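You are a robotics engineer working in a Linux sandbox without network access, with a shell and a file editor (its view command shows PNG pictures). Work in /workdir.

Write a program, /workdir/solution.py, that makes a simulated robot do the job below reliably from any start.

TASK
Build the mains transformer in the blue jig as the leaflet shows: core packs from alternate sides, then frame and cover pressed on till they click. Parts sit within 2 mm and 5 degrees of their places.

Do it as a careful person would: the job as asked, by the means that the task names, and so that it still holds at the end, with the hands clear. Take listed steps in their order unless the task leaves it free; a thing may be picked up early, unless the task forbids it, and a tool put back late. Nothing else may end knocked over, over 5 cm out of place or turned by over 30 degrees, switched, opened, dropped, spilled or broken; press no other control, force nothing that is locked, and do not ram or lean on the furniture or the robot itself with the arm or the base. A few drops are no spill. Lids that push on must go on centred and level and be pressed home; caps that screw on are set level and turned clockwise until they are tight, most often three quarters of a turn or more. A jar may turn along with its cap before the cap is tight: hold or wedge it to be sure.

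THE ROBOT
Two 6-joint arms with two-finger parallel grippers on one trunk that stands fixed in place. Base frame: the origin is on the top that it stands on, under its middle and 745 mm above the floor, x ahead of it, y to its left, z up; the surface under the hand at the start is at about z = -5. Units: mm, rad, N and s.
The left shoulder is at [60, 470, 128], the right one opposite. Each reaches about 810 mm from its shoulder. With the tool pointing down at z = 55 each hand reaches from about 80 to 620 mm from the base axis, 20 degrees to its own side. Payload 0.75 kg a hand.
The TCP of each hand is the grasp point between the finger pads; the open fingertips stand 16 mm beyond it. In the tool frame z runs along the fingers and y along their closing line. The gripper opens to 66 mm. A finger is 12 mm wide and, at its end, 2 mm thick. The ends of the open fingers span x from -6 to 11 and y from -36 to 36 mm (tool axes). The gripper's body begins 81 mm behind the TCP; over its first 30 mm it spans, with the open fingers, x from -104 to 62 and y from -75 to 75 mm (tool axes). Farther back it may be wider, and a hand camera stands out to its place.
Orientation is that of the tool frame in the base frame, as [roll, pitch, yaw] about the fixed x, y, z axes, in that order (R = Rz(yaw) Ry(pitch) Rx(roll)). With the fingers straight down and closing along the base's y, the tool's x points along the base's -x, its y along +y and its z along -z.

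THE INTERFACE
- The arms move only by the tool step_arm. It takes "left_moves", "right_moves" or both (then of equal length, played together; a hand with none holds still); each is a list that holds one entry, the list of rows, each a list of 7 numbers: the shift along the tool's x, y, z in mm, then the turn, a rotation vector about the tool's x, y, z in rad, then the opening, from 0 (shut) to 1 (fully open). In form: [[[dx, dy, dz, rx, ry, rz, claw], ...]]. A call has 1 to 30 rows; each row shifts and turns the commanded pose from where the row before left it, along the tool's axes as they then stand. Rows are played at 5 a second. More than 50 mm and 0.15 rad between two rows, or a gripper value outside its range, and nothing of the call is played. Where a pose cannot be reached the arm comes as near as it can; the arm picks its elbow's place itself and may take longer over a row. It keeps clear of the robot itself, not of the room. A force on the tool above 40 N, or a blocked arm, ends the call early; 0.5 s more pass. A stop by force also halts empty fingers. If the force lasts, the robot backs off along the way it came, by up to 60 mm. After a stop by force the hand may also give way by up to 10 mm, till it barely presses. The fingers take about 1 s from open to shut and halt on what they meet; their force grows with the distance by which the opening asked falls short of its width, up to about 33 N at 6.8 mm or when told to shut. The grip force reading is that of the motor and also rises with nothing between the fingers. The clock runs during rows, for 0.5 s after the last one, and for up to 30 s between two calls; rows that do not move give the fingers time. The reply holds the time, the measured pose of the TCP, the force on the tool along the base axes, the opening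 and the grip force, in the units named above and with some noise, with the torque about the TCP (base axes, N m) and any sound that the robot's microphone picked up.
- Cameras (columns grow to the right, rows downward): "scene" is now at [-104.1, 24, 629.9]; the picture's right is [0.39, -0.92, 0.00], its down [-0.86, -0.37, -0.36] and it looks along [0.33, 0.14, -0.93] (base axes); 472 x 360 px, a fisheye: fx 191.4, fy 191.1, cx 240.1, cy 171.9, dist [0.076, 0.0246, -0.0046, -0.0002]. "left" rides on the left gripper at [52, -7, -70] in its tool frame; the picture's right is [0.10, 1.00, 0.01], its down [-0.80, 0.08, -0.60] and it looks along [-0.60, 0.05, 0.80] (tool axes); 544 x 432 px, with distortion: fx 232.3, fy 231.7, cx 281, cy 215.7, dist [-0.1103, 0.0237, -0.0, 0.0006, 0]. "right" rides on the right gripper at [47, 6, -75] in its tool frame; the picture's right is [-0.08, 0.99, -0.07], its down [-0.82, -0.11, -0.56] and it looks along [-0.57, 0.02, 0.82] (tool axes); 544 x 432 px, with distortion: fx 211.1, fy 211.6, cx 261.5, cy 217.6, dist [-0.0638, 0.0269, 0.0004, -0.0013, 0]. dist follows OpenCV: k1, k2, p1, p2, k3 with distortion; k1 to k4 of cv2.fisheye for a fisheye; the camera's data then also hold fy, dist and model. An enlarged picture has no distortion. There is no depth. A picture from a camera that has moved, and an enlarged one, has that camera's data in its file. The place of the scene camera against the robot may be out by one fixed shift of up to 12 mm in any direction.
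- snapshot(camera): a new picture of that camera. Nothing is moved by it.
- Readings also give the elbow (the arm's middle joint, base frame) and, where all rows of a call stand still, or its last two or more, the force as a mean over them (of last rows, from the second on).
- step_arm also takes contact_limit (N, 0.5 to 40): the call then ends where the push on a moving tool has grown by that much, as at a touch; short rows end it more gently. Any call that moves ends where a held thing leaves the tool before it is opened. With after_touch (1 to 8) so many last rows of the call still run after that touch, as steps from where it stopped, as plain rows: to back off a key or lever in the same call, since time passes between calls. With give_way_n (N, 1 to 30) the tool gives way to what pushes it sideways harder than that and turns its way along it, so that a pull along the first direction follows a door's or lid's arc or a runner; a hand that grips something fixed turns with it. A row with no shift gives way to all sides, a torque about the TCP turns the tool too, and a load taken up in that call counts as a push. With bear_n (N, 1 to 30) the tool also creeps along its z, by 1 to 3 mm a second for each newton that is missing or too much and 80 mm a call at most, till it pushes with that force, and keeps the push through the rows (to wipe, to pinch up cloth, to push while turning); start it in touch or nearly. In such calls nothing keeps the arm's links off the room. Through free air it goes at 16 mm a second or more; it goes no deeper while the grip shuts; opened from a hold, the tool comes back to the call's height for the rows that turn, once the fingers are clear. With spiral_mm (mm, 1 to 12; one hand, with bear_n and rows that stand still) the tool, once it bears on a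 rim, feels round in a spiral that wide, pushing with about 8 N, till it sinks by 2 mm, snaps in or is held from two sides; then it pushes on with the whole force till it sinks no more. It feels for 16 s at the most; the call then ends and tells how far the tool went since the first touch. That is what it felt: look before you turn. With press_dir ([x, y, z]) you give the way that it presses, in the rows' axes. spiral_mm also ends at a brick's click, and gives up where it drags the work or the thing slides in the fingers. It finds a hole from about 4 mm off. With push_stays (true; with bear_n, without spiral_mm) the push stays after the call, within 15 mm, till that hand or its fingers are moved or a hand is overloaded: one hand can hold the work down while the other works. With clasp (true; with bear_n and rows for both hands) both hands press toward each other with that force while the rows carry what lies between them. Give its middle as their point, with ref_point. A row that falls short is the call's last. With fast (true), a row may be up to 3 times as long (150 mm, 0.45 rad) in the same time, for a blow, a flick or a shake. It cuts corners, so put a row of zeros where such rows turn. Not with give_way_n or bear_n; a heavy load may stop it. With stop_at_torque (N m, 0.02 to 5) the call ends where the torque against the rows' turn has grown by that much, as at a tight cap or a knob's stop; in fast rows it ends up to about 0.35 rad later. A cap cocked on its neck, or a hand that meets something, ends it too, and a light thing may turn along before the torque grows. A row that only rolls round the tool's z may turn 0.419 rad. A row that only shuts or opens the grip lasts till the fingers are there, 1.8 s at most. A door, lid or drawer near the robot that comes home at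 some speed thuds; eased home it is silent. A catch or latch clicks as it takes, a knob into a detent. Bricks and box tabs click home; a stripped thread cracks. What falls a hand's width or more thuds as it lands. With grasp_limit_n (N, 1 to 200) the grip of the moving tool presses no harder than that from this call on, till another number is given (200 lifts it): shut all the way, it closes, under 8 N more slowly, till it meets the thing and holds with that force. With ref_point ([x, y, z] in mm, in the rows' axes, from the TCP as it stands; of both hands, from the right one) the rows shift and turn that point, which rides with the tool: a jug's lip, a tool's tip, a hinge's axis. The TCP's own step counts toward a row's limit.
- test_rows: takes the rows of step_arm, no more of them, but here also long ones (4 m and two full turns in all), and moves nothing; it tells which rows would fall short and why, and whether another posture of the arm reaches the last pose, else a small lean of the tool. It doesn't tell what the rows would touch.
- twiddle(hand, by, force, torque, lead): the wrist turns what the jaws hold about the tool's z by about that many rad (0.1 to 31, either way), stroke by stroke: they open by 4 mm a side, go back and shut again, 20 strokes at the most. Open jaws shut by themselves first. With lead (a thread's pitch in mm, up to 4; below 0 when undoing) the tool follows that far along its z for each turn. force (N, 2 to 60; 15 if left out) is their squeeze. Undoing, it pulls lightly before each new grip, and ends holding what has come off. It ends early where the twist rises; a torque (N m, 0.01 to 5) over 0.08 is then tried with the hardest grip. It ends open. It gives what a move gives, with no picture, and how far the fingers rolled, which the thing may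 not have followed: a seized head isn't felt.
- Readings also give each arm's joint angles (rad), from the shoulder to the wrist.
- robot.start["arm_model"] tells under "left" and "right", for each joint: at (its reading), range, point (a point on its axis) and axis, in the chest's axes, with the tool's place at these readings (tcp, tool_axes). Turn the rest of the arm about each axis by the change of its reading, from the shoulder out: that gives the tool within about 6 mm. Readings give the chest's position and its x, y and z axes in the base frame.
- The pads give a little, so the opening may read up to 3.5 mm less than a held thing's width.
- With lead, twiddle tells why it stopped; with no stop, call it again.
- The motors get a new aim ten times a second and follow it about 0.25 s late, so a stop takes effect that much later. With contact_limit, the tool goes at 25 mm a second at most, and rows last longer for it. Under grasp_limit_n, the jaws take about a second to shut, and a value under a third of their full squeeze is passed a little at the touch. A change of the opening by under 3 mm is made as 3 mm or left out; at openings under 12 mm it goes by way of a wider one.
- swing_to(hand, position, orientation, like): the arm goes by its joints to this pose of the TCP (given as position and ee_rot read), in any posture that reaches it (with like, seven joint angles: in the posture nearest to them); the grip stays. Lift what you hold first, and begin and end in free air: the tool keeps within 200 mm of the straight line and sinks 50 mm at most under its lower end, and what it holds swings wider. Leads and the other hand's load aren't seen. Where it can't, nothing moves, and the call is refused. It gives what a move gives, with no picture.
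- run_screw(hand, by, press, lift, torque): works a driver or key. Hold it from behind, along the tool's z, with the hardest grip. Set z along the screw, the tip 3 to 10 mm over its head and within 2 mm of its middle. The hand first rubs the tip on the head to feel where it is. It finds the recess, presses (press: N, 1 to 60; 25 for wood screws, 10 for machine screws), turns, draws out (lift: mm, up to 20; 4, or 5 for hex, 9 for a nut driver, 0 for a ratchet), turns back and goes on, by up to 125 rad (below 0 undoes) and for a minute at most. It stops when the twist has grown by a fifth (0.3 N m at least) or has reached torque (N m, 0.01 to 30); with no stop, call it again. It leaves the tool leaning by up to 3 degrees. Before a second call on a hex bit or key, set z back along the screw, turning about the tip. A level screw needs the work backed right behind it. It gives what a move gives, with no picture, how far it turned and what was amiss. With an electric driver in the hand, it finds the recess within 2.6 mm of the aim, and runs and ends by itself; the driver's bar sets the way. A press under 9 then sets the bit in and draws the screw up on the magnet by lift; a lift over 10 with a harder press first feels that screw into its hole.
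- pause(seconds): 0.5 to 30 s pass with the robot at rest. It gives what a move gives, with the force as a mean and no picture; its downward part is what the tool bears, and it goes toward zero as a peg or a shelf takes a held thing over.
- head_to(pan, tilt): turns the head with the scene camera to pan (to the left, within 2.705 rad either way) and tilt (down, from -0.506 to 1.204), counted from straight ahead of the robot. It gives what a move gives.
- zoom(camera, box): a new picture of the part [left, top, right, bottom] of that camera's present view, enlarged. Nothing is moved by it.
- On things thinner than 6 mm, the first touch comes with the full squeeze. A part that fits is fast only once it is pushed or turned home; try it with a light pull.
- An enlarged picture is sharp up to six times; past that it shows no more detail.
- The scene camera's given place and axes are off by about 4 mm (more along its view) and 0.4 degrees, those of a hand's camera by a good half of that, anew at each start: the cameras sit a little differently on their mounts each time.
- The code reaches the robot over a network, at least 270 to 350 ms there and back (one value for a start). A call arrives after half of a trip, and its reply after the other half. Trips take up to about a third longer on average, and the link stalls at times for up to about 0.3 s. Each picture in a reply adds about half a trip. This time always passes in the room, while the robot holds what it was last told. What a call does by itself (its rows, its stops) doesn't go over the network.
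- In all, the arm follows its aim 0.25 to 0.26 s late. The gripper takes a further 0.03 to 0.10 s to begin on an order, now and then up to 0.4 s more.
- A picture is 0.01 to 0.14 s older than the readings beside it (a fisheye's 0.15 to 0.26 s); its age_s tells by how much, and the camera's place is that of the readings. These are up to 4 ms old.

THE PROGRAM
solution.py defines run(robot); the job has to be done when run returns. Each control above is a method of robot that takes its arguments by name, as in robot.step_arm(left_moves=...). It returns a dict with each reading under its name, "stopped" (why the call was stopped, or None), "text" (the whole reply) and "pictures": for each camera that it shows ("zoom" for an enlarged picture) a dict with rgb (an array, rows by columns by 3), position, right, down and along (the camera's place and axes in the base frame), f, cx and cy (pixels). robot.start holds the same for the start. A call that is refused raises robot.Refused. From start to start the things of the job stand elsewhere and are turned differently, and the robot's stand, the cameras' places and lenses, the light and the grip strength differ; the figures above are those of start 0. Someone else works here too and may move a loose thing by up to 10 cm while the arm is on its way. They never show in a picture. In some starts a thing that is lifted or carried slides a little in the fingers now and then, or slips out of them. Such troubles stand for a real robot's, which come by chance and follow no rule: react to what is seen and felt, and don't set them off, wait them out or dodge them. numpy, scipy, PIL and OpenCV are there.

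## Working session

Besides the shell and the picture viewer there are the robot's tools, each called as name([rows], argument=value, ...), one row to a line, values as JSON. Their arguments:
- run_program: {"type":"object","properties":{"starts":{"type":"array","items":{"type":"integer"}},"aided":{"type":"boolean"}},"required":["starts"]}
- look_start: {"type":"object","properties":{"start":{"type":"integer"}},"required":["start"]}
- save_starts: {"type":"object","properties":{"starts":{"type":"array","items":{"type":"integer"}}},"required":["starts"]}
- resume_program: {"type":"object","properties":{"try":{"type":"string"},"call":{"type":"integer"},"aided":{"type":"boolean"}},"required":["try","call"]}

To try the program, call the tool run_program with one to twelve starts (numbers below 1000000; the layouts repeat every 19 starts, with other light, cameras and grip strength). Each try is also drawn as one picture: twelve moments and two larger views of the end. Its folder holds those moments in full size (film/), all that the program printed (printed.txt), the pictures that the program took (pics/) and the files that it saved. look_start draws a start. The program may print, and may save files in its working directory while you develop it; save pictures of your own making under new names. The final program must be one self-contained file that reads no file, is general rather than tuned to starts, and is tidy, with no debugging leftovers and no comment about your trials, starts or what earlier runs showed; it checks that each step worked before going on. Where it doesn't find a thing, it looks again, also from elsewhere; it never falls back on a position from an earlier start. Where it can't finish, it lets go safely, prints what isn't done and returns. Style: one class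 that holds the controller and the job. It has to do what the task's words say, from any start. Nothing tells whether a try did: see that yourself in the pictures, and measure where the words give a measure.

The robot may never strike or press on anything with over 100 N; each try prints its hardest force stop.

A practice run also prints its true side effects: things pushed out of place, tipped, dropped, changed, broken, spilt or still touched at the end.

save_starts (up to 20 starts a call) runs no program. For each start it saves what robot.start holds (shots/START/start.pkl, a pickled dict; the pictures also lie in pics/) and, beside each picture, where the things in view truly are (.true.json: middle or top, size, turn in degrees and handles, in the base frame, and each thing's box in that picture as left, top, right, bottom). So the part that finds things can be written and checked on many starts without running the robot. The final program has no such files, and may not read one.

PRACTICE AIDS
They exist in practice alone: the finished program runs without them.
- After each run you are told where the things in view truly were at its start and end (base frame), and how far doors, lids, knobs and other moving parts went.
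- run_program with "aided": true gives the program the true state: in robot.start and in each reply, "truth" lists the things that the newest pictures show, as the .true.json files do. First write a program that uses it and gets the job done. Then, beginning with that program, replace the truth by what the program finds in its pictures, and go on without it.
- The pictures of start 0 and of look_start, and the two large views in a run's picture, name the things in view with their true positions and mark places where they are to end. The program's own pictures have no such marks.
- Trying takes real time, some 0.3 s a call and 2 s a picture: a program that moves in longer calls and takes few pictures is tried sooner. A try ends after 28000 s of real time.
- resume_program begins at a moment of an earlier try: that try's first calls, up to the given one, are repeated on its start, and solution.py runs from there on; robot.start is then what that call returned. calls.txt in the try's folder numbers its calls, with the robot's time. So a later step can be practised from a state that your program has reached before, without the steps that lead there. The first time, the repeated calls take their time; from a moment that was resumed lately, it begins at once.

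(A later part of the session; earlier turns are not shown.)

```bash
cd /workdir && sed -n 1,380p src/h_job.py
```

```text
    # ---- choosing a grasp

    def grips(self, shape):
        """Costs and tool poses, in the part's frame, of the ways to hold it in the jig."""
        for (yaw, dear), (x, z, off), pitch in itertools.product(*GRIPS[shape.name], PITCHES):
            yield dear + off, tips_at(flat(x * self.scale, 0, z * self.scale, yaw * DEG), pitch)

    def any_grips(self, shape):
        """The same for all the ways in which a part can be carried."""
        for k, side, (rank, z), pitch in itertools.product(
                range(4), (0, -1, 1), enumerate(HEIGHTS[shape.name]), np.arange(-31, 32) * 0.1):
            aside = side * OFF_CENTRE[shape.name][k % 2]
            if aside or not side:
                spot = turn(z=k * 90 * DEG) @ shift(aside * self.scale, 0, z * self.scale)
                unusual = all((k * 90 - yaw) % 180 for yaw, _ in GRIPS[shape.name][0])
                yield 0.7 * unusual + 0.8 * abs(side) + 0.3 * rank, tips_at(spot, pitch)

    def width(self, shape, grip):
        return WIDTHS[shape.name][np.abs(grip[:2, 1]).argmax()] * self.scale

    def site(self, step):
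        """A part's place on the jig; the later parts follow the coil's play in its pocket.

        An I pack, which is free to the sides, goes halfway between the coil and the jig there.
        """
        place = frame(step.pose[:3, :3], step.pose[:3, 3] * self.scale)
        if step.shape is COIL:
            return place
        coil = self.built[0].pose
        x, y = np.clip(apply(coil, (0, 0, 45))[:2], -0.7, 0.7)
        return flat(x, y / 2 if step.shape is I_PACK else y, 0, yaw_of(coil)) @ place

    def entry(self, step):
        return self.site(step) @ frame(at=np.multiply(ENTRY[step.shape.name], self.scale))

    def arrival(self, step):
        return self.entry(step) @ shift(*ARRIVAL[step.shape.name])

    def strain(self, *tools):
        """How awkward these tool poses are; infinite if one of them cannot be taken."""
        room, lean = np.inf, lean_of(tools[0])
        for tool in tools:
            room = min(room, self.room_at(tool)) if lean < MOST_LEAN else 0
            if room < 3:
                return np.inf
        q = self.joints_for(tools[0])
        return (2 * max(0, abs(q[5]) - 2.6) + 2 * max(0, 1.0 - q[2]) + 0.5 * lean + 1.5 * lean ** 2
                + 0.04 * max(0, 20 - room) + 0.1 * max(0, 10 - room))

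    def pick_cost(self, part, grip, index=None):
        """How awkward it is to take a part with this grip, which must not catch the core too."""
        pick, width = part.pose @ grip, self.width(part.shape, grip)
        hover, opening = pick @ shift(z=-HOVER), min(FULL_OPENING, width + 14)
        cost = self.strain(pick, hover)
        if cost == np.inf or any(clearance(pack, apply(pick, nipped(round(width)))).min() < 1.1
                                 for pack in self.assembly()[1:] if overlap(part, pack, 30)):
            return np.inf
        spare = min(leeway([self.joints_for(pick)], opening),
                    leeway([self.joints_for(hover)], FULL_OPENING))
        cost += 0.3 * max(0, 8 - spare) if spare > -1 else np.inf
        points = apply(pick, swept(round(width), round(opening)))
        raised = corners(part)[:, 2].min() > self.table() + REST / 2
        room = min(points[:, 2].min() + 3 - self.table(), *(
            clearance(body, points).min()
            for k, body in enumerate([*self.loose, *self.assembly(), self.jig, *self.fixtures])
            if k != index and not (raised and is_rest(body.shape))))
        return cost + 0.4 * max(0, 5 - room) + 5 * (room < 0.7)

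    def each_arm(self):
        """Lets each arm be the working one in turn, for planning; gives the cost of the change."""
        working = self.arm
        for self.arm in self.arms:
            yield 0.2 * (self.arm is not working)
        self.arm = working

    def plans(self, step, parts):
        """The ways to take one of these loose parts straight to its place."""
        poses = [self.jig.pose @ pose(step) for pose in (self.site, self.entry, self.arrival)]
        poses.append(shift(z=25) @ poses[-1])
        turned = [(index, rocked(part, (0, 0, angle))) for index, part in parts
                  for angle in (0, np.pi)[:1 if part.shape is E_PACK else 2]
                  if up_of(part)[2] > 0 and not leans(part)]
        plans = []
        for change in self.each_arm():
            for cost, grip in self.grips(step.shape):
                cost += change + self.strain(*(pose @ grip for pose in poses))
                plans += [Plan(cost + self.pick_cost(part, grip, k), self.arm, k, part, grip)
                          for k, part in turned if cost < np.inf]
        return cheapest(plans)

    def relays(self, step, parts):
        """The ways to take one of these parts and set it down where it lies better."""
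        holds = []
        for change in self.each_arm():
            holds += [Plan(cost + change + self.pick_cost(part, grip, k), self.arm, k, part, grip)
                      for cost, grip in self.any_grips(step.shape) for k, part in parts]
        return self.with_berths(step, cheapest(holds))

    def clear_spots(self, part):
        """Spots on the table that have been seen empty, first those between a part and the jig."""
        near = 0.7 * self.jig.pose[:3, 3] + 0.3 * middle(part)
        return sorted((spot for spot in self.free_spots if all(
            clearance(body, spot + (0, 0, 5)) > 55 for body in self.things() + self.fixtures)),
            key=lambda spot: norm(spot - near))

    def onward(self, step, berth):
        """What it costs to go on with a part from where it has been set down."""
        if up_of(berth)[2] > 0:
            return min((plan.cost for plan in self.plans(step, [(None, berth)])), default=np.inf)
        righting = [cost + self.pick_cost(berth, grip) + 2 * lean_of(grip) ** 2
                    for _ in self.each_arm() for cost, grip in self.any_grips(step.shape)
                    if abs(lean_of(grip) - 0.8) < 0.05]
        return 3 * tilt_of(berth.pose) + min(12, *righting)

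    def berths(self, step, holds, face):
        """Adds to ways of holding a part where to set it down on this face."""
        fitting = sorted((hold for hold in holds if lean_of(face @ hold.grip) < MOST_LEAN),
                         key=lambda hold: hold.cost + 2 * lean_of(face @ hold.grip) ** 2)[:12]
        plans = []
        for spot in self.clear_spots(fitting[0].part)[:16] if fitting else []:
            for yaw in np.arange(0, 360, 45) * DEG:
                berth = set_on(Body(step.shape, turn(z=yaw) @ face, self.scale), spot)
                ways = cheapest([
                    hold._replace(cost=hold.cost + self.pick_cost(berth, hold.grip), berth=berth)
                    for _ in self.each_arm() for hold in fitting if hold.arm is self.arm])
                plans += cheapest(way._replace(cost=way.cost + 2 + self.onward(step, berth))
                                  for way in ways[:1])
            if len(plans) > 8:
                break
        return plans

    def with_berths(self, step, holds):
        return cheapest(plan for face in FACES for plan in self.berths(step, holds, face))

    # ---- taking a part

    def inspect(self, index):
        """Measures a loose part and its neighbours from above; False if it isn't there."""
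        tilt = 0.003 + 0.08 * leans(self.loose[index])
        self.forget(PART_SLOTS, (7, 7, 6, tilt, tilt, 0.04))
        near = [k for k, b in enumerate(self.loose)
                if k != index and overlap(b, self.loose[index], 25) and not is_rest(b.shape)]
        part = self.locate(self.loose[index], PART_SLOTS, [self.loose[k] for k in near])
        if (part is None or corners(part)[:, 2].min() < self.table() - 8
                or any(collides(part, other) for other in self.assembly())):
            return False
        self.loose[index] = part
        for k in near:
            other = self.loose[k]
            found = self.match(self.view, other, spread(5, 2.5, 0.005, 0.04))
            if found.support > 0.7:
                self.loose[k] = found.body
        self.loose[index] = self.which_way(part, spread(1.5, 1, tilt, 0.01))
        return True

    def which_way(self, part, doubt):
        """Tells a part's pose from others in which it looks much the same."""
        swapped = ends_swapped(self.view, part, self.in_the_way(part))
        part = upended(part) if swapped else part
        poses = [part, rocked(part, part.pose[:3, :3] @ LOOKALIKE[part.shape.name] * DEG)]
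        if swapped is None and not is_pack(part.shape):
            poses.append(upended(part))
        as_is, *rivals = (self.match(self.view, body, doubt) for body in poses)
        best = max(rivals, key=lambda found: found.support)
        return best.body if best.support > as_is.support + 0.05 else part

    def grasp(self, index, grip):
        """Takes a part that has just been measured from above; False if it has gone.

        Edges of the jig and the core can pass for an I pack, so one must be seen well there.
        A grasp that fails is not tried again in the same way.
        """
        part = self.loose[index]
        width = self.width(part.shape, grip)
        clear = TIP[2] + 6 - apply(inv(part.pose @ grip), corners(part))[:, 2].min()
        self.arm.refused.append(self.joints_for(part.pose @ grip))
        self.set_claw(width + 14)
        self.glide(part.pose @ grip @ shift(z=-clear - 2), 6.0)
        deceptive = part.shape is I_PACK and overlap(part, self.jig)
        seen = self.locate(part, PART_SLOTS, least=0.8 if deceptive else 0.55)
        if seen is None and self.shows(self.view, part):
            return False
        self.loose[index] = part = seen or part
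        pick = part.pose @ grip
        self.settle(pick @ shift(z=-clear), 1.5, 3.0)
        self.glide(pick, 2.5)
        around = self.settle(pick, 1.0, 0.8) < 3
        relative = inv(self.tool()) @ part.pose
        if around:
            self.set_claw(0)
        DBG.say('closed', self.opening(), width, self.reading[self.arm.hand + '_grip_force'], self.miss(pick)[:3])  # dbg
        if not around or abs(self.opening() + 1 - width) > 4:
            raise RuntimeError(f"the fingers did not close on the {part.shape.name}")
        del self.loose[index], self.arm.refused[-1]
        self.grip = grip
        self.held = placed(part, nudged(inv(grip), gap(inv(grip), relative) * (1, 0, 1, 0, 1, 0)))
        if part.shape is E_PACK and overlap(part, self.assembly()[0]):
            self.glide(part.pose @ shift(-33 * self.scale, 0, 2) @ grip)
        self.rise(18)
        return True

    def holding(self):
        return self.held and abs(self.opening() + 1 - self.width(self.held.shape, self.grip)) < 5

    def check_held(self, play=0.2):
        """Measures how the part sits in the fingers, where it may have slid down or turned."""
        self.steady()
        self.held = self.held._replace(scale=self.scale)
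        part, tool = self.in_hand(), self.tool()
        if not self.holding():
            raise RuntimeError(f"the {part.shape.name} slipped out of the fingers")
        view, others = self.hand_view(corners(part), 12), self.in_the_way(part)
        shown, whole = (len(outline(view, part, hiding)[0]) for hiding in (others, others[:1]))
        covered, axes, fits = shown < max(0.7 * whole, 40), np.eye(7), []
        axes[:6, :6] = np.kron(np.eye(2), tool[:3, :3])
        for aside, pitch in ((play, 0.025), (4, 0.18)):
            doubt = np.diag(np.square([aside, play / 2, aside, 0.01, pitch, 0.01, 0]))
            found = self.match(view, part, axes @ doubt @ axes.T + spread(0, 3, 0, 0), tool[:3, 1])
            fits.append(found._replace(support=found.support - 0.06 * len(fits)))
            if covered or found.support > 0.8:
                break
        found = max(fits, key=lambda found: found.support)
        grip = inv(found.body.pose) @ tool
        slid = gap(self.grip @ frame(at=TIP), grip @ frame(at=TIP))
        credible = found.support > (0.7 if covered else 0.5) and norm(slid[:3]) < 14
        if credible:
            self.held = placed(part, inv(grip))
        if not covered and (not credible or norm(slid[3:]) > 0.25):
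            self.chances = 0
            raise RuntimeError(f"the {part.shape.name} has shifted in the fingers")

    def obstructs(self, part):
        """Whether a loose part lies on the jig or on another part."""
        return overlap(part, self.jig, -5) or any(
            overlap(part, other, -5) and middle(part)[2] > middle(other)[2] + 3
            for other in self.loose if not is_rest(other.shape))

    def fetch(self, step):
        """Tries to get a part for this step into a hand."""
        if not self.parts(step.shape):
            self.look_for(step.shape, self.first_seen.get(step.shape.name, self.jig.pose[:3, 3]))
        parts = self.parts(step.shape)
        if not parts:
            raise LookupError(f"no {step.shape.name} can be found")
        parts = [(index, part) for index, part in parts if self.obstructs(part)] or parts
        parts += [(index, upended(part)) for index, part in parts
                  if is_pack(part.shape) and up_of(part)[2] < 1]
        plans = self.plans(step, parts) if self.checked < self.faulty else []
        if not plans or plans[0].cost > 4:
            plans = cheapest(plans + self.relays(step, parts))
        if not plans:
            self.distrust(parts[0][0])
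            raise RuntimeError(f"no hand can take the {step.shape.name}")
        _, arm, index, part, grip, berth = plans[0]
        DBG.say('plan', plans[0].cost, arm.hand, part.pose[:3, 3], grip[:3, 0], len(plans), berth and berth.pose[:3, 3])  # dbg
        self.loose[index] = part
        self.use(arm)
        self.set_claw(FULL_OPENING)
        self.travel(part.pose @ grip @ shift(z=-HOVER))
        before, there = self.pick_cost(part, grip, index), self.inspect(index)
        if there and (self.pick_cost(self.loose[index], grip, index) > before + 1.5
                      or norm(gap(part.pose, self.loose[index].pose)[3:]) > 0.5):
            return
        if there and self.grasp(index, grip):
            self.chances = 0 if berth else 2
            self.check_held(0.8)
        else:
            self.rise(50)
            self.distrust(index)

    def distrust(self, index):
        """Looks anew for a part that doesn't seem to be where it was seen."""
        self.phantoms.append(self.loose.pop(index))
        self.look_for(self.phantoms[-1].shape, middle(self.phantoms[-1]))

    def release(self):
        """Opens the fingers where the hand stands, without strain in the arm."""
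        self.held = None
        self.play([self.joints()])
        self.set_claw(self.opening() + 14)

    def set_down(self, berth):
        """Lowers the held part onto the table."""
        self.lower(inv(self.jig.pose) @ shift(z=-10) @ berth.pose, 0.6)
        part = levelled(self.in_hand())
        self.loose.append(set_on(part, (*middle(part)[:2], self.table())))
        self.release()
        self.rise(40)

    def lay_aside(self, step):
        """Sets the held part down where it can be taken afresh."""
        hold = Plan(0, self.arm, None, self.in_hand(), inv(self.held.pose))
        plans = self.with_berths(step, [hold])
        if not plans:
            raise LookupError(f"there is no place to set the {step.shape.name} down")
        DBG.say('berth', plans[0].cost, middle(plans[0].berth), up_of(plans[0].berth))  # dbg
        self.travel(shift(z=20) @ plans[0].berth.pose @ inv(self.held.pose))
        self.set_down(plans[0].berth)

    # ---- putting a part in its place

    def aim(self, place):
        """The tool pose that brings the held part to a place on the jig."""
        return self.jig.pose @ place @ inv(self.held.pose)

    def off(self, place):
        """How far the held part is from a place on the jig, along the place's axes."""
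        return gap(frame(), inv(self.jig.pose @ place) @ self.in_hand().pose)

    def watch(self):
        """Measures the jig and the held part from where the hand is."""
        if self.held:
            self.check_held()
        for _ in range(2):
            if self.locate(self.jig, JIG_SLOTS):
                return
            self.forget(JIG_SLOTS, (5, 5, 3, 0, 0, 0.03), 0.7)
        raise RuntimeError("the jig was not seen")

    def lower(self, place, hardest, close=1.0):
        """Lowers the held part bit by bit, pushing harder (N) where it sticks.

        Tells whether it has come close (mm) to the height of its place.
        """
        force = 0.0
        for _ in range(60):
            height = -self.miss(self.aim(place))[2]
            DBG.say('lower', force, self.off(place) * DBG.U, self.reading[self.arm.hand + '_force'])  # dbg
            if height < close or force > hardest:
                break
            if force:
                self.trim(self.aim(shift(z=height - 1) @ place), 0.4, 2, (0, 0, -force))
            else:
                self.glide(self.aim(shift(z=max(height - 5, close - 1.8)) @ place), 2.0)
            sunk = height + self.miss(self.aim(place))[2]
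            if sunk > (2 if force else 3):
                force = 0.0
            elif sunk < 0.5 or not force:
                force = 1.3 * force + 0.25
        return height < close

    def thread(self, step):
        """Eases the held E pack into the coil, by too little to tip it; tells whether it is in."""
        aside = 0.0
        for _ in range(5):
            if not self.sits(0):
                break
            place = self.site(step)
            before, within = (place @ shift(-x * self.scale, aside, 0.5) for x in (29, 22.5))
            if self.settle(self.aim(before), 0.5, 0.7, (0, 0, -0.1)) > 2.5:
                self.watch()
                continue
            self.glide(self.aim(within), 2.0)
            self.settle(self.aim(within), 1.5, 1.0, (0, 0, -0.3), 3)
            self.watch()
            standing = self.sits(0)
            leg = apply(self.in_hand().pose, np.multiply((18, 0, LAYER / 2), self.scale))
            reached = COIL.high[0] * self.scale - abs(apply(inv(self.assembly()[0].pose), leg)[0])
            DBG.say('thread', standing, reached, self.off(within) * DBG.U)  # dbg
            if standing and reached > 1.3:
                return True
            aside = np.clip(aside - 0.3 * self.off(place)[1], -1.2, 1.2)
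            self.glide(self.way_out)
            self.watch()
        return False

    def slide(self, place):
        """Slides the held pack towards the coil, easing it sideways where it catches."""
        ahead, force = (self.jig.pose @ place)[:3, 0], 0.0
        while force <= 3 and self.off(place)[2] < 5:
            short = -self.off(place)[0]
            DBG.say('slide', force, self.off(place) * DBG.U, self.reading[self.arm.hand + '_force'])  # dbg
            if short < 0.6:
                return True
            if force:
                self.trim(self.aim(place @ shift(min(1 - short, 0))), 0.4, 1,
                          force * ahead - (0, 0, 0.3))
            else:
                self.glide(self.aim(place @ shift(min(8 - short, 0), 0, 0.5)), 2.0)
            gained = short + self.off(place)[0]
```

```bash
cd /workdir && sed -n 380,743p src/h_job.py
```

```text
            gained = short + self.off(place)[0]
            force = 0.0 if gained > (2 if force else 4) else 1.2 * force + 0.2
        return False

    def straddle(self, place):
        """Tilts the held frame and hooks its lower foot behind the uppermost I pack.

        That pack lies loose, and a foot that came down on it would roll it off the core.
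        """
        for x, z in ((-2.5, 38), (-2.5, 31), (0, 31)):
            goal = self.aim(place @ shift(x, 0, z * self.scale) @ turn(y=-0.08))
            self.glide(goal, 2.0)
            self.settle(goal, 1.0, 1.2, tries=4)

    def check_deck(self):
        """Makes sure that no pack has dropped out of the core, while the frame can come off."""
        if self.locate(self.jig, JIG_SLOTS) and litter(
                self.view, self.jig, self.in_the_way(self.jig)) > 50:
            self.chances = 0
            raise RuntimeError("a pack has dropped out of the core")

    def press(self):
        """Presses down harder and harder until it clicks."""
        q = self.joints()
        for force in np.arange(4, 40, 2.0):
            if self.clicked or self.load() > 33:
                break
            self.play([q] * 2, (0, 0, -force))
            DBG.say('press', force, self.reading[self.arm.hand + '_force'], gap(forward(self.arm.shoulder, q), self.read()) * DBG.U)  # dbg
        self.play([self.joints()] * 2)

    def snap_on(self, shape, place):
        """Lowers the held frame or cover and presses it on; tells whether it has clicked."""
        if shape is FRAME:
            self.straddle(place)
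        down = self.lower(place, 6, 2.5)
        if shape is FRAME and not self.clicked:
            self.check_deck()
        if down:
            self.press()
        return self.clicked

    def insert(self, step):
        """Brings the held part from its entry to its place; tells whether it got there."""
        place = self.site(step)
        if step.shape.name in CLICKING:
            return self.snap_on(step.shape, place)
        if step.shape is E_PACK and not self.thread(step):
            return False
        for _ in range(3):
            arrived = self.slide(place) if is_pack(step.shape) else self.lower(place, 6)
            if arrived:
                self.settle(self.aim(place), 0.7, 1.0, (0, 0, -0.3), 6)
            self.watch()
            DBG.say('seen', self.off(place) * DBG.U)  # dbg
            off = np.abs(self.off(place)[:3]).max()
            if off < 1.2 or not arrived:
                break
        return off < 2.5

    def put(self, step):
        """Puts the held part in its place on the jig."""
        self.clicked, self.chances = False, self.chances - 1
        self.travel(self.aim(self.arrival(step)))
        self.watch()
        self.unsure = True
        self.settle(self.aim(self.entry(step)), 2, 2)
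        for _ in range(4):
            self.watch()
            if self.settle(self.aim(self.entry(step)), 0.5, 1.2) < 1.5:
                break
        else:
            raise RuntimeError(f"the {step.shape.name} could not be lined up with its place")
        self.way_out = self.aim(self.entry(step))
        if not self.insert(step):
            raise RuntimeError(f"the {step.shape.name} would not go home")
        self.leave_in_jig()

    def leave_in_jig(self):
        part, step = moved(self.in_hand(), inv(self.jig.pose)), STEPS[len(self.built)]
        self.built.append(placed(part, self.site(step)) if self.clicked else part)
        self.way_out, self.clicked = None, False
        self.release()
        self.rise(22)

    # ---- checking the work

    def measure(self, k):
        """Measures where a part sits on the jig; gives how far its middle is from its place."""
        part = self.assembly()[k]
        view, centre = self.hand_view(corners(part), 14), shift(z=part.shape.high[2] / 2)
        tries = [(spread(1, 0.6, 0.008, 0.03), 0.6)]
        if self.shows(view, part):
            tries.append((spread(5, 2, 0.03, 0.1), 0.75))
        for doubt, least in tries:
            found = self.match(view, part, doubt)
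            if found.support > least:
                self.built[k] = moved(found.body, inv(self.jig.pose))
                DBG.say('RESULT', k, part.shape.name, gap(centre, inv(self.site(STEPS[k])) @ self.built[k].pose @ centre) * DBG.U)  # dbg
                return gap(centre, inv(self.site(STEPS[k])) @ self.built[k].pose @ centre)
        return np.full(6, np.inf)

    def sits(self, k, leniency=1):
        return (np.abs(self.measure(k)) < np.multiply(TOLERANCE, leniency)).all()

    def review(self):
        """Makes sure that the coil still stands in its pocket."""
        poses = self.viewpoints(self.jig.pose[:3, 3], (130,), 20)
        for q in sorted(poses, key=lambda q: norm(q - self.joints()))[:13:6]:
            self.travel(q)
            self.watch()
            if self.sits(0, 1.5):
                return
        if poses:
            raise LookupError("the coil no longer stands in its pocket")

    def pinch(self, spot, opening=0.0):
        """Closes the fingers on the core at a spot of the jig, which squares what they meet.

        Gives the width that they felt.
        """
        plans = []
        for change in self.each_arm():
            for yaw, pitch in itertools.product((0, np.pi), PITCHES):
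                grip = tips_at(spot @ turn(z=yaw), pitch)
                cost = self.strain(self.jig.pose @ grip, shift(z=40) @ self.jig.pose @ grip)
                turning = norm(self.joints_for(self.jig.pose @ grip) - self.joints())
                plans.append(Plan(cost + change + 0.02 * turning, self.arm, None, None, grip))
        if not cheapest(plans):
            return 0.0
        plan = cheapest(plans)[0]
        self.use(plan.arm)
        self.set_claw(FULL_OPENING)
        above = max(corners(part)[:, 2].max() for part in self.built[1:]) - spot[2, 3]
        self.travel(shift(z=above + 20) @ self.jig.pose @ plan.grip)
        self.watch()
        self.settle(shift(z=above + 7) @ self.jig.pose @ plan.grip, 1.5, 3)
        self.settle(self.jig.pose @ plan.grip, 0.7, 1.2)
        if norm(self.miss(self.jig.pose @ plan.grip)[:3]) < 3.5:
            self.set_claw(opening)
        DBG.say('pinched', self.opening() / self.scale, self.miss(self.jig.pose @ plan.grip)[:3])  # dbg
        width = (self.opening() + 1) / self.scale
        self.release()
        self.rise(above + 20)
        self.watch()
        return width

    def close_layer(self, k, tight=True):
        """Pushes the I pack of this step up to its E pack; tells whether both were felt.

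        Packs that are squeezed tight may spring apart, so a hair's gap is better.
        """
        spot = self.site(STEPS[k]) @ flat(18.3 * self.scale, 0, 2.5, np.pi / 2)
        return abs(self.pinch(spot, 0 if tight else 45 * self.scale + 0.8) - 45) < 1.5 and tight

    def square(self, k):
        """Squares the layer that this I pack completes; tells whether it sits well."""
        felt = False
        for left in range(4, -1, -1):
            self.measure(0)
            e_off, i_off = self.measure(k - 1), self.measure(k)
            seen = np.inf not in (e_off[0], i_off[0])
            if left and (min(e_off[0], i_off[0]) < -0.8 if seen else not felt):
                felt = self.close_layer(k, tight=not seen)
                if not (felt or seen):
                    break
            elif left and 1.0 < abs(i_off[1]) < np.inf:
                self.pinch(self.site(STEPS[k]) @ shift(4.5 * self.scale, 0, 2.5))
            else:
                break
        return (np.abs([e_off, i_off]) < TOLERANCE).all() if seen else felt

    def low_viewpoints(self, pack):
        """The ways for an arm to look nearly level at the outer side of a pack of the core."""
        plans = []
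        for change in self.each_arm():
            for aside, out, up, pitch in itertools.product(
                    (0, -0.3, 0.3), (55, 80, 105, 130), (15, 30), (0.3, 0.5, 0.7)):
                grip = tips_at(turn(z=aside) @ shift(-out, 0, up), -pitch)
                eye, tool = apply(grip, self.arm.mount[:3, 3]), pack.pose @ grip
                q = [self.joints_for(tool)]
                if eye[2] < -0.38 * eye[0] and min(*self.room(q), leeway(q, FULL_OPENING)) > 9:
                    cost = self.strain(tool) + change + abs(aside) + 0.005 * out
                    plans.append(Plan(cost, self.arm, None, pack, grip))
        return cheapest(plans)

    def examine_core(self):
        """Looks from both ends whether an I pack has sprung out of a lower layer."""
        covered = range(2, len(self.built) - 2, 2)
        for slots in filter(None, (covered[::2], covered[1::2])):
            for plan in self.low_viewpoints(self.assembly()[slots[0]])[:1]:
                self.use(plan.arm)
                self.set_claw(FULL_OPENING)
                self.travel(plan.part.pose @ plan.grip)
                self.locate(self.jig, JIG_SLOTS)
                core = self.assembly()
                view = self.hand_view(np.concatenate([corners(part) for part in core[1:]]), 14)
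                DBG.view('core %s %s' % (list(slots), [int(100 * slot_contrast(view, core[k])) for k in slots]), view, core, [self.jig], plan.cost)  # dbg
                self.faulty = min([self.faulty] + [
                    k for k in slots if slot_contrast(view, core[k]) > 0.22])

    def take_back(self):
        """Counts the uppermost part of the work as a loose one again."""
        self.loose.append(moved(self.built.pop(), self.jig.pose))
        self.checked = len(self.built)

    def check(self, step):
        """Looks whether the part that has just been put sits as it should."""
        k = len(self.built) - 1
        self.watch()
        if step.shape is I_PACK:
            good = self.square(k)
        else:
            if step.shape is not COVER and k:
                self.measure(0)
            good = self.sits(k, 2 if step.shape is E_PACK else 1)
        DBG.truth('', self.jig.pose[:3, 3])  # dbg
        if not good and step.shape.name in CLICKING:
            print(f"The {step.shape.name} has clicked, but was not seen in its place.")
        elif not good:
            self.take_back()
            raise RuntimeError(f"the {step.shape.name} does not sit in its place")
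        elif step.shape is I_PACK:
            self.examine_core()

    # ---- after a mishap

    def free_hand(self):
        """Gets the hand clear of the work after a mishap."""
        if self.held and self.clicked:
            self.leave_in_jig()
        way_out, self.way_out = self.way_out, None
        if self.held and not self.holding():
            self.lost, self.held = self.in_hand(), None
        if not (self.held or self.arm.claw):
            self.set_claw(self.opening() + 14)
        elif self.held and way_out is not None:
            self.glide(way_out)
        if leeway([self.joints()], self.opening()) < 3:
            self.play([self.joints_for(shift(z=35) @ self.tool() @ shift(z=-10))])
        elif self.tool()[2, 3] < self.table() + 150:
            self.rise(45 if self.arm.adrift or not self.held else 25)
        if self.arm.adrift:
            self.reset_command()

    def recover(self):
        """Looks anew at a part that has been dropped, and at what it may have fallen on."""
        self.free_hand()
        if self.lost:
            spot = np.r_[middle(self.lost)[:2], self.table()]
            self.loose = [part for part in self.loose
                          if part.shape is not self.lost.shape or norm(middle(part) - spot) > 60]
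            self.look_for(self.lost.shape, spot, LEANING)
        self.lost, self.troubled = None, False

    def stand_down(self):
        """Sets down what is still held, on a clear spot if it can, and parks the arm."""
        failures = (RuntimeError, LookupError, self.robot.Refused)
        with contextlib.suppress(*failures):
            self.free_hand()
            if self.held:
                self.lay_aside(STEPS[self.checked])
        with contextlib.suppress(*failures):
            if self.held:
                self.set_down(set_on(self.in_hand(), (*middle(self.in_hand())[:2], self.table())))
            self.park()

    # ---- the job

    def fold_arms(self):
        for self.arm in self.arms:
            q = self.joints()
            self.play(self.along([q, np.r_[q[0], PARKED[1:5], q[5]], PARKED], 27))
            self.reset_command()

    def calibrate(self):
        """Calibrates both arms on the jig, which also shows the scene camera's error."""
        sights = 0
        for arm in self.arms:
            self.use(arm)
            sights += self.calibrate_arm()
        if not sights:
            raise RuntimeError("no hand camera has seen the jig")
        error = self.jig.pose[:3, 3] - self.scene_jig
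        self.scene_fix = shift(*error[:2])
        self.fixtures[-1] = moved(self.fixtures[-1], frame(at=error))
        DBG.checkpoint(self, 'calibrated')  # dbg

    def prepare(self):
        """Looks the work over after a mishap, and clears the way down to a faulty layer."""
        if self.unsure and self.built:
            self.review()
            if self.checked == LAST_PACK + 1:
                for k in range(LAST_PACK, 0, -2):
                    if not (self.close_layer(k) or self.close_layer(k)):
                        self.faulty = k
                        break
                self.examine_core()
        self.unsure = False
        if self.checked > self.faulty and not any(
                self.obstructs(part) for _, part in self.parts(STEPS[self.checked].shape)):
            print(f"Step {self.faulty + 1} has come undone, so step {self.checked} is taken back.")
            self.take_back()
        if self.checked == self.faulty:
            self.faulty, self.lost = np.inf, self.loose.pop()
            self.recover()

    def advance(self):
        """Works on the leaflet's next step; False if that is not done yet."""
        DBG.checkpoint(self, STEPS[self.checked].shape.name)  # dbg
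        if len(self.built) == self.checked and not self.held:
            self.prepare()
            self.fetch(STEPS[self.checked])
        step = STEPS[self.checked]
        if self.held and self.chances:
            DBG.checkpoint(self, 'held')  # dbg
            self.put(step)
        elif self.held:
            self.lay_aside(step)
        if len(self.built) == self.checked:
            return False
        self.check(step)
        self.checked, self.unsure = self.checked + 1, False
        return True

    def persist(self, attempt, tries=4):
        """Repeats an attempt until it is through, and sorts things out after each mishap."""
        for _ in range(tries):
            try:
                if self.troubled:
                    self.recover()
                if attempt() is not False:
                    return
            except (RuntimeError, self.robot.Refused) as mishap:
                print(f"Mishap in step {self.checked + 1}: {mishap}.")
                self.troubled = True
                DBG.say('MISHAP', mishap); DBG.checkpoint(self, 'mishap')  # dbg
        raise LookupError("too many tries have failed")

    def build(self):
        """Does the whole job, or stands down and tells what is left of it."""
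        try:
            for stage in (self.fold_arms, self.find_jig, self.find_leaflet, self.calibrate,
                          self.find_parts):
                if DBG.restore(self): break  # dbg
                self.persist(stage)
            for _ in range(3 * len(STEPS)):
                self.persist(self.advance, 30)
                if self.checked == len(STEPS):
                    break
            else:
                raise LookupError("the core keeps coming apart")
            DBG.checkpoint(self, 'done')  # dbg
            self.persist(self.park)
            print("The transformer is built; the frame and the cover have clicked.")
        except LookupError as reason:
            self.stand_down()
            undone = ", ".join(step.shape.name for step in STEPS[self.checked:])
            print(f"Stopped, as {reason}.  Not done: {undone or 'parking the arms'}.")


def run(robot):
    robot = DBG.wrap(robot, globals())  # dbg
    TransformerBuilder(robot).build()
```

```bash
cd /workdir && cat src/e_search.py; sed -n 170,321p src/b_shapes.py
```

```text
# ------------------------------------------------------------------ search

UPRIGHT, LYING, LEANING = range(3)
FACES = [frame(), turn(x=np.pi / 2), turn(y=np.pi / 2), turn(x=np.pi),
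         turn(x=-np.pi / 2), turn(y=-np.pi / 2)]


def table_plan(picture, xs, ys, height):
    """The points of a level grid, and the logarithm of the picture's colour at each."""
    grid = block(xs, ys, [height])
    uv = project(picture, apply(inv(camera_pose(picture)), grid)).reshape(len(xs), -1, 2)
    rgb = cv2.remap(picture["rgb"], uv.astype(np.float32), None, cv2.INTER_LINEAR)
    return grid, np.log(rgb + 12.0)


def blue_slabs(picture, white, height, count=4):
    """Poses of the blue patches that come nearest to the jig in size."""
    line = np.arange(-700, 700, 5.0)
    grid, tone = table_plan(picture, line, line, height)
    red, green, blue = np.moveaxis(tone - white, 2, 0)
    blue = np.clip(np.minimum(blue - red, 2.5 * (blue - green)) * 6 - 0.9, 0, 1).astype(np.float32)
    blue[hides(POLE, picture["position"], grid).reshape(blue.shape)] = 0
    around, yaws = block(*[np.arange(-26, 27) * 5] * 2, [0]), np.arange(0, 180, 4) * DEG
    scores = []
    for yaw in yaws:
        out = (np.abs(apply(turn(z=-yaw), around)[:, :2]) - JIG.high[:2]).max(1).reshape(53, 53)
        inner, outer = out < 0, (out > 0) & (out < 25)
        scores.append(cv2.filter2D(blue, -1, inner / inner.sum() - outer / outer.sum()).ravel())
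    best, which, slabs = np.max(scores, 0), np.argmax(scores, 0), []
    for _ in range(count):
        k = best.argmax()
        slabs.append(flat(*grid[k], yaws[which[k]]))
        best[norms(grid - grid[k]) < 100] = -1
    return slabs


def match_leaflet(picture, table, towards):
    """How well the leaflet's print matches where it does best, facing a point, and its body."""
    spots = block(np.linspace(-208, 208, 27), np.linspace(6, 308, 21), [0])
    ink = np.zeros(len(spots))
    for x0, x1, y0, y1, dark in ((20, 175, 10, 80, 1), (78, 118, 22, 68, 0.4),
                                 (-178, -50, 15, 52, 1), (-210, -120, 217, 248, 1),
                                 (-212, 105, 286, 308, 0.4), (-105, 205, 200, 223, 0.4),
                                 (-208, 100, 103, 128, 0.4), (-135, -100, 52, 85, 0.6)):
        ink[((spots > (x0, y0, -1)) & (spots < (x1, y1, 1))).all(1)] = dark
    spots, back = apply(BOARD, spots), inv(camera_pose(picture)) @ shift(z=table)
    grey = -np.sqrt(picture["rgb"][..., :2].mean(2, dtype=np.float32))

    def match(places, yaw, scale, blurred, pick):
        local = (apply(back @ turn(z=yaw), spots[pick] * scale)
                 + (places @ back[:3, :2].T)[:, None])
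        seen = cv2.remap(blurred, project(picture, local).astype(np.float32), None,
                         cv2.INTER_LINEAR)
        seen, want = seen - seen.mean(1, keepdims=True), ink[pick] - ink[pick].mean()
        scores = seen @ want / (norm(want) * np.sqrt((seen ** 2 + 0.5).sum(1)))
        return scores.max(), *places[scores.argmax()], yaw, scale

    places = block(np.arange(-500, 700, 20), np.arange(-700, 700, 20), [0])[:, :2]
    facing = np.asarray(towards[:2]) - places
    coarse, fine = (cv2.GaussianBlur(grey, (0, 0), blur) for blur in (2.5, 1.2))
    found = []
    for yaw in np.arange(0, 360, 6) * DEG:
        faces = facing @ (np.sin(yaw), -np.cos(yaw)) > 0.3 * norms(facing)
        found.append(match(places[faces], yaw, 1.0, coarse, slice(None, None, 4)))
    found = sorted(found)[-6:]
    for step in (6, 4, 2):
        near = block(*[np.arange(-3, 4) * step] * 2, [0])[:, :2]
        found = [max(match(near + (x, y), yaw + k * step * DEG / 3, scale + m * step / 150,
                           fine, slice(None)) for k in range(-2, 3) for m in (-1, 0, 1))
                 for _, x, y, yaw, scale in found]
    score, x, y, yaw, scale = max(found)
    return score, Body(LEAFLET, flat(x, y, table, yaw), scale)


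def hues(rgb, white):
    """For each hue that the parts have, which of the colours are of it."""
    tone = np.log(rgb + 12) - white
    warm, red, light = tone[:, 0] - tone[:, 2], tone[:, 0] - tone[:, 1], tone.mean(1)
    neutral = (np.abs(warm) < 0.3) & (np.abs(red) < 0.2)
    return {"wood": warm > 0.3,
            "yellow": (warm > 0.3) & (red < 0.4 * warm),
            "orange": (warm > 0.5) & (red > 0.3 * warm),
            "pale": (np.abs(warm - 0.2) < 0.4) & (np.abs(red) < 0.25) & (light > -0.7),
            "grey": neutral & (light > -1.7),
            "shaded": neutral & (light > -1.9),
            "dark": neutral & (light < -0.3)}


def hue_share(view, body, others, white):
    """The share of the body's plainly visible patches that have their hue."""
    sway = both(0.1 * depth(view, middle(body)))
    eyes = [(body, eye) for eye in apply(view.pose, block(sway, sway, [0]))]
    for hue, points in body.shape.patches.items():
        points = apply(body.pose, points * body.scale)
        for other, eye in eyes + [(other, view.pose[:3, 3]) for other in others]:
            points = points[~hides(other, eye, points, -0.3)]
        rgb = colours(view, points)
        if len(rgb) > 2:
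            light = np.log(rgb + 12).mean(1)
            even = (np.abs(light - np.median(light)) < 0.2) | (hue not in ("grey", "shaded"))
            return np.mean(hues(rgb, white)[hue] & even)
    return 0.0


def ends_swapped(view, body, others):
    """Whether a coil or a cover shows its other end than it should; None if no end shows.

    The foot of a coil is wrapped in yellow tape, and that of a cover is hollow.
    """
    if body.shape is not COIL and body.shape is not COVER:
        return None
    eye, height = view.pose[:3, 3], body.shape.high[2]
    sight = apply(inv(body.pose), eye) / body.scale
    on_top = sight[2] > height / 2
    x, y = (3, 8) if body.shape is COIL else (12, 14)
    points = apply(body.pose, body.scale * block(
        np.linspace(-x, x, 13), np.linspace(-y, y, 15), [height * on_top]))
    for other in others:
        points = points[~hides(other, eye, points, 1)]
    points = points[inside(view, pixels(view, points), 0)]
    if abs(sight[2] - height / 2) - height / 2 < 0.3 * norm(sight) or len(points) < 90:
        return None
    red, _, blue = np.log(colours(view, points) + 12).T
    if body.shape is COIL:
        return (np.median(red - blue) > 0.6) == on_top
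    terms = np.c_[apply(inv(body.pose), points)[:, :2], np.ones(len(points))]
    return (np.std(red - terms @ np.linalg.lstsq(terms, red, rcond=None)[0]) > 0.06) == on_top


def on_rest(view, pack, white):
    """Whether the wood of a rest shows right beside a pack."""
    xs, ys, _ = np.linspace(pack.shape.low - 6, pack.shape.high + 6, 16).T
    return hues(colours(view, apply(pack.pose, block(xs, ys, [0]))), white)["wood"].sum() > 5


def slot_contrast(view, pack):
    """How much lighter it is between the legs than on them, where an I pack should hide both."""
    def light(ys):
        points = apply(pack.pose, block([5], ys, np.linspace(1, 4, 7)) * pack.scale)
        rgb = colours(view, points)
        return np.median(np.log(rgb[:, 0] + 12)) if len(rgb) else np.nan

    between_legs = np.linspace(11, 16, 6)
    return light(np.r_[between_legs, -between_legs]) - light(np.r_[-24:-20, -6:7, 21:25])


def litter(view, jig, others):
    """How much of the deck (square mm) beside the core is covered by something that isn't blue."""
    xs = np.arange(29, 72)
    points = apply(jig.pose, block(np.r_[xs, -xs], range(-19, 20), [0]) * jig.scale)
    for other in others:
        points = points[~hides(other, view.pose[:3, 3], points, 2.5)]
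    red, _, blue = np.log(colours(view, points) + 12).T
    return np.sum(blue - red < 0.5 * np.median(blue - red)) if len(red) else 0


def likeness(view, body, others):
    """How much the picture shows this body's edges, of every direction."""
    points, tangents = outline(view, body, others, apart=2.5)
    if len(points) < 25:
        return 0.0
    offsets, strengths = crossings(view, *across(view, points, tangents), 6)
    width = np.hypot(0.9, 0.3 * density(view, body))
    hits = (strengths * np.exp(-0.5 * (offsets / width) ** 2)).max(1)
    along = np.abs(tangents @ body.pose[:3, :3]) > 0.9
    level = [hits[along[:, k]].mean() for k in range(3)
             if abs(body.pose[2, k]) < 0.7 and along[:, k].sum() > 3]
    return (hits.mean() + min(level, default=0)) / 2


def grounded(view, body, height):
    """The body, slid along the line of sight until its lowest point is at this height."""
    sight = middle(body) - view.pose[:3, 3]
    return moved(body, frame(at=sight * (height - corners(body)[:, 2].min()) / sight[2]))


def search(view, guesses, reach, others, white, rocking=False):
    """Looks for a body in one of these poses, shifted by up to reach; gives (likeness, body).

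    A rocking body may lean otherwise than guessed, and lie higher or lower.
    """
    height = corners(guesses[0])[:, 2].min()
    rocks = block(*[(-0.12, 0, 0.12) if rocking else [0]] * 2, np.arange(-2, 3) * 2.5 * DEG)
    doubt = spread(10, 8 if rocking else 2, 0.1 if rocking else 0.005, 0.1,
                   0.03 if is_rest(guesses[0].shape) else 1e-5)
    rivals = 7 if rocking or guesses[0].shape is I_PACK else 3
    for rough in sweep(view, guesses, (), reach, rivals, 1.7, 8, 0.18):
        nearby = [grounded(view, rocked(rough, rock), height + more)
                  for rock in rocks for more in ((-3, 5, 13) if rocking else [0])]
        for guess in sweep(view, nearby, others, 5, 1, 0.8):
            seen = fit(view, guess, others, doubt, reach=max(1.5, 2 / density(view, guess))).body
            shown = len(outline(view, seen, others)[0]) / (
                len(outline(view, seen, clip=False)[0]) + 1)
            colour = 0.3 + 0.7 * hue_share(view, seen, others, white)
            yield (likeness(view, seen, others) * colour * min(1, 0.3 + shown),
                   seen if rocking else grounded(view, levelled(seen), height))


def table_colour(rgb):
    """The logarithm of the table's colour in a picture that shows much of it."""
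    rgb = rgb[::4, ::4].reshape(-1, 3).astype(float)
    order = np.argsort(rgb.min(1))
    return np.log(np.median(rgb[order[len(order) * 6 // 10:len(order) * 9 // 10]], 0) + 12)


def attitudes(shape, disorder):
    """The ways in which a shape may be turned.

    By rising disorder: upright, level on any face that looks different, leaning on something.
    """
    faces = FACES[:4 if disorder > UPRIGHT and not (is_pack(shape) or is_rest(shape)) else 1]
    tilts = [frame()]
    if disorder == LEANING and shape is I_PACK:
        tilts += [turn(x=angle) for angle in (0.25, 0.5, 0.75, 1.0)]
    elif disorder == LEANING:
        tilts += [turn(angle * np.cos(way), angle * np.sin(way))
                  for angle in (0.3, 0.55, 0.8)[:3 if shape is E_PACK else 2]
                  for way in np.arange(0, 360, 45) * DEG]
    poses = [tilt @ face for tilt in tilts for face in faces]
    return [turn(z=yaw * DEG) @ pose for pose in poses for yaw in np.arange(
        0, 180 if shape is not E_PACK and abs(pose[2, 2]) > 0.99 else 360, 7.5)]
def swept(width, opening):
    """Points that the fingers pass as they come along the tool's z and close on a width."""
    tips = np.concatenate([finger_section(opening, side, 0)[:2] for side in both(1)])
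    return np.concatenate([finger_backs(width), finger_backs(opening, range(0, 60, 3)),
                           *(tips - (0, 0, up) for up in range(0, 60, 3))])


@functools.cache
def nipped(width):
    """Points just inside the fingers' pads when they hold a width."""
    ends = np.array([finger_section(width - 4, side, up)[:2]
                     for side in both(1) for up in range(2, 12)])
    return np.r_[ends[:, 0], ends[:, 1], ends.mean(1)]


def fingers_shape(opening):
    """Both fingers in the tool frame."""
    solids, lines = [], []
    for side in both(1):
        end, root, base = (finger_section(opening, side, up) for up in (0, 30, 70))
        solids.append(np.array(end + base))
        lines += [end[0:2], end[1:3], (end[0], root[0]), (end[2], root[2])]
    return make_shape("fingers", solids, lines, 1.0, halo=0.8)


DECK, POCKET, LAYER, REST = 29.7, 8.3, 8.0, 13.5
TIP = np.array([3.55, 0, 15.7])
JIG, COIL, E_PACK, I_PACK = jig_shape(), coil_shape(), e_shape(), i_shape()
FRAME, COVER = frame_shape(), cover_shape()
RESTS = [rest_shape("long rest", 72.5), rest_shape("short rest", 47.5)]
BOARD = turn(x=60 * DEG)
LEAFLET = make_shape("leaflet", [np.r_[apply(BOARD, block(both(222), (-3, 320), [0])),
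                                       block(both(222), [200], [0])]])
POLE = Body(make_shape("pole", [np.r_[disc(0, 0, -10, 55), disc(0, 0, 38, 52), disc(0, 0, 52, 40)],
                                np.r_[disc(0, 0, 40, 35), disc(0, 0, 100, 29)],
                                np.r_[disc(0, 0, 100, 22), disc(-160, 0, 600, 28)]]), frame())
STAND = make_shape("arm stand", [block((-215, 125), both(115), (-140, -118)),
                                 np.r_[disc(0, 0, -128, 75), disc(0, 0, 60, 75)]])
GUARDED = Body(make_shape("guarded zone", [block((-200, 0), both(72), (-140, -30))] + [
    np.concatenate([disc(*centre, 77) for centre in block([x], both(y), (-98, -37))])
    for x, y in ((-18, 38), (37, 26))]), frame())


def is_pack(shape):
    return shape.name.endswith("pack")


def is_rest(shape):
    return shape.name.endswith("rest")


def placed(body, pose):
    return body._replace(pose=pose)


def moved(body, by):
    return body._replace(pose=by @ body.pose)


def corners(body):
    return apply(body.pose, block(*zip(body.shape.low, body.shape.high)) * body.scale)


def middle(body):
    return apply(body.pose, (body.shape.low + body.shape.high) / 2 * body.scale)


def rocked(body, angles):
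    """The body, turned about its middle by a rotation vector."""
    return moved(body, frame(at=middle(body)) @ turn(*angles) @ frame(at=-middle(body)))


def up_of(body):
    """The axis of the body, with its sign, that points most nearly upward."""
    row = body.pose[2, :3]
    return np.sign(row) * (np.abs(row) == np.abs(row).max())


def levelled(body):
    """The body, turned about its middle until it lies level on its nearest face."""
    axis = np.cross(body.pose[:3, :3] @ up_of(body), (0, 0, 1))
    return rocked(body, axis / np.sinc(np.arcsin(norm(axis)) / np.pi))


def upended(body):
    """The body, turned upside down where it is."""
    height = 49.85 if body.shape is COIL else body.shape.low[2] + body.shape.high[2]
    return placed(body, body.pose @ shift(z=height * body.scale) @ turn(x=np.pi))


def leans(body):
    return tilt_of(body.pose, up_of(body)) > 0.07


def set_on(body, spot):
    """The body, shifted until it lies on a spot."""
    return moved(body, frame(at=spot - np.r_[middle(body)[:2], corners(body)[:, 2].min()]))


def clearance(body, points):
    """How far each point lies outside the body, at least."""
    local = apply(inv(body.pose), points)
    return np.min([(local @ planes[:, :3].T + planes[:, 3] * body.scale).max(-1)
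                   for planes in body.shape.solids], 0)


def overlap(a, b, margin=0.0):
    """Whether the outlines of two bodies on the table come within a margin of each other."""
    boxes = []
    for body in (a, b):
        centre, size, angle = cv2.minAreaRect(corners(body)[:, :2].astype(np.float32))
        boxes.append((centre, tuple(np.maximum(np.add(size, margin), 1)), angle))
    return cv2.rotatedRectangleIntersection(*boxes)[0] != cv2.INTERSECT_NONE


def collides(a, b):
    """Whether two bodies cannot both be where they are."""
    points = np.r_[apply(a.pose, a.shape.points * a.scale), [middle(a)]]
    return (clearance(b, points).min() < -2.5
            or (a.shape is b.shape and norm(middle(a) - middle(b)) < 7))


def twins(a, b):
    """Whether two bodies are two rough sightings of the same thing."""
    return (a.shape is b.shape and norm((middle(a) - middle(b))[:2]) < 22
            and abs(a.pose[:3, 1] @ b.pose[:3, 1]) > 0.99)


def hides(body, eye, points, grow=-0.05):
    """Which points the body, grown by a margin, hides from the eye."""
    back = inv(body.pose)
    eye = apply(back, eye) / body.scale
    rays = apply(back, points) / body.scale - eye
    hidden = np.zeros(len(rays), bool)
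    for planes in body.shape.solids:
        rate = planes[:, :3] @ rays.T
        rate[np.abs(rate) < 1e-9] = 1e-9
        when = (grow - planes[:, 3] - planes[:, :3] @ eye)[:, None] / rate
        hidden |= np.where(rate < 0, when, 0).max(0) < np.where(rate > 0, when, 1).min(0)
    return hidden


def edges(body, eye):
    """Points and tangents of the body's edges as seen from the eye, and which of them exist."""
    points = apply(body.pose, body.shape.points * body.scale)
    tangents = body.shape.tangents @ body.pose[:3, :3].T
    bulges = body.shape.bulges @ body.pose[:3, :3].T * body.scale
    aside = np.cross(points - eye, tangents)
    aside /= norms(aside)[:, None] + 1e-9
    radius, lean = norms(bulges), (aside * bulges).sum(1)
    return (points + aside * (np.sign(lean) * radius)[:, None], tangents,
            np.abs(lean) >= 0.707 * radius)
```

```bash
cd /workdir && cat lg.py; cat dev/lib.py; ls runs | tail -15; python lg.py 049 159 0 60 'found|MISHAP' | head -60
```

```text
"""lg.py run start [from to] [regex]"""
import sys,re,glob
f=glob.glob(f'/workdir/runs/{int(sys.argv[1]):03d}_start{sys.argv[2]}/log.txt')[0]
a,b=(int(sys.argv[3]),int(sys.argv[4])) if len(sys.argv)>4 else (0,99999)
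pat=sys.argv[5] if len(sys.argv)>5 else sys.argv[3] if len(sys.argv)==4 else '.'
for l in open(f):
    m=re.match(r'\[(\d+)\]',l)
    if m and a<=int(m[1])<=b and re.search(pat,l): print(re.sub(r'(\.\d)\d+(?=[^\[]*\])',r'\1',re.sub(' +',' ',l.strip()))[:330])
import glob,pickle,json,time,sys,os
exec(compile(''.join(l for f in sorted(glob.glob('/workdir/src/[a-z]_*.py')) for l in open(f) if not l.rstrip().endswith('# dbg')),'src','exec'))
from base import save,tile,start,truth,AB,loadpic
from base import pose as rpose
np.set_printoptions(precision=2,suppress=True,linewidth=170)
SH={s.name:s for s in (*RESTS,JIG,COIL,E_PACK,I_PACK,FRAME,COVER,LEAFLET,STAND,POLE.shape)}
def draw(view,bodies,others=(),k=1.0,stretch=True,col=(0,255,0),im=None):
    if im is None:
        im=view.picture['rgb'].astype(float)
        if stretch:
            lo,hi=np.percentile(im,[0.5,99.5]); im=(im-lo)/(hi-lo+1e-9)*255
        im=cv2.resize(np.clip(im,0,255).astype(np.uint8),None,fx=k,fy=k,interpolation=cv2.INTER_CUBIC if k>1 else cv2.INTER_AREA)
    for b in bodies:
        P,T=outline(view,b,others)
        for u in (pixels(view,P)+.5)*k-.5: cv2.circle(im,(int(u[0]*16),int(u[1]*16)),9,col,-1,cv2.LINE_AA,4)
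    return im
def unpack(p): return Body(SH[p[0]] if isinstance(p[0],str) else fingers_shape(p[0][1]),p[1],p[2])
def rundir(run,s): return glob.glob(f'/workdir/runs/{int(run):03d}_*start{s}')[0]
def load(run,s,n):
    d=SimpleNamespace(**pickle.load(open(f'{rundir(run,s)}/v/{n}.pkl','rb'))); d.pic['rgb']=cv2.imdecode(d.pic['rgb'],1)
    d.view=make_view(d.pic,d.pose); d.bodies=[unpack(b) for b in d.bodies]; d.others=[unpack(b) for b in d.others]; d.prior=d.prior and unpack(d.prior); return d
def plot(series,title='',lim=None,size=(250,250)):
    im=np.full((size[1],size[0],3),255,np.uint8); P=np.concatenate([np.c_[x,y] for x,y in series])
    lo,hi=map(np.array,lim or (P.min(0),P.max(0)))
    f=lambda p:np.c_[(p[:,0]-lo[0])/(hi[0]-lo[0]+1e-9)*(size[0]-10)+5,size[1]-5-(p[:,1]-lo[1])/(hi[1]-lo[1]+1e-9)*(size[1]-10)]
    z=f(np.zeros((1,2)))[0].astype(int); cv2.line(im,(0,int(z[1])),(size[0],int(z[1])),(200,200,200)); cv2.line(im,(int(z[0]),0),(int(z[0]),size[1]),(200,200,200))
    for (x,y),c in zip(series,[(220,0,0),(0,150,0),(0,0,220),(0,0,0),(200,120,0),(150,0,150)]):
        u=f(np.c_[x,y]); cv2.polylines(im,[(u*16).astype(np.int32)],False,c,1,cv2.LINE_AA,4)
        for p in u: cv2.circle(im,(int(p[0]),int(p[1])),1,c,-1)
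    cv2.putText(im,title,(3,12),0,.42,(0,0,0),1); cv2.rectangle(im,(0,0),(size[0]-1,size[1]-1),(0,0,0)); return im
def builder(run,s,call=None):
    """a builder restored from a checkpoint (the last one by default), without a robot"""
    fs=sorted(glob.glob(rundir(run,s)+'/ck/*.pkl'),key=lambda f:int(os.path.basename(f)[:-4]))
    f=fs[-1] if call is None else fs[0] if call==0 else rundir(run,s)+f'/ck/{call}.pkl'
    def dec(x):
        if isinstance(x,tuple) and len(x)==4 and isinstance(x[0],str) and x[0]=='BODY': return Body(SH[x[1]],x[2],x[3])
        return [dec(y) for y in x] if isinstance(x,list) else x
    b=TransformerBuilder.__new__(TransformerBuilder); b.__dict__.update({k:dec(v) for k,v in pickle.load(open(f,'rb')).items()}); return b
import re
def ids(run,s,tag): return [int(m[1]) for l in open(rundir(run,s)+'/log.txt') for m in [re.search(r'V(\d+) '+tag,l)] if m]
U=np.array([1,1,1,57.3,57.3,57.3])
def crop(view,b,others,w=500,h=500,bodies=None):
    uv=pixels(view,corners(b)); lo=np.maximum(uv.min(0)-10,0); hi=uv.max(0)+10; k=min(w/(hi-lo)[0],h/(hi-lo)[1])
    return np.ascontiguousarray(draw(view,[b] if bodies is None else bodies,others,k=k)[int(lo[1]*k):int(hi[1]*k),int(lo[0]*k):int(hi[0]*k)])
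047_start156
047_start157
048_start152
049_start158
049_start159
049_start160
049_start161
049_start162
049_start163
049_start164
049_start165
049_start166
049_start167
049_start168
049_start169
```

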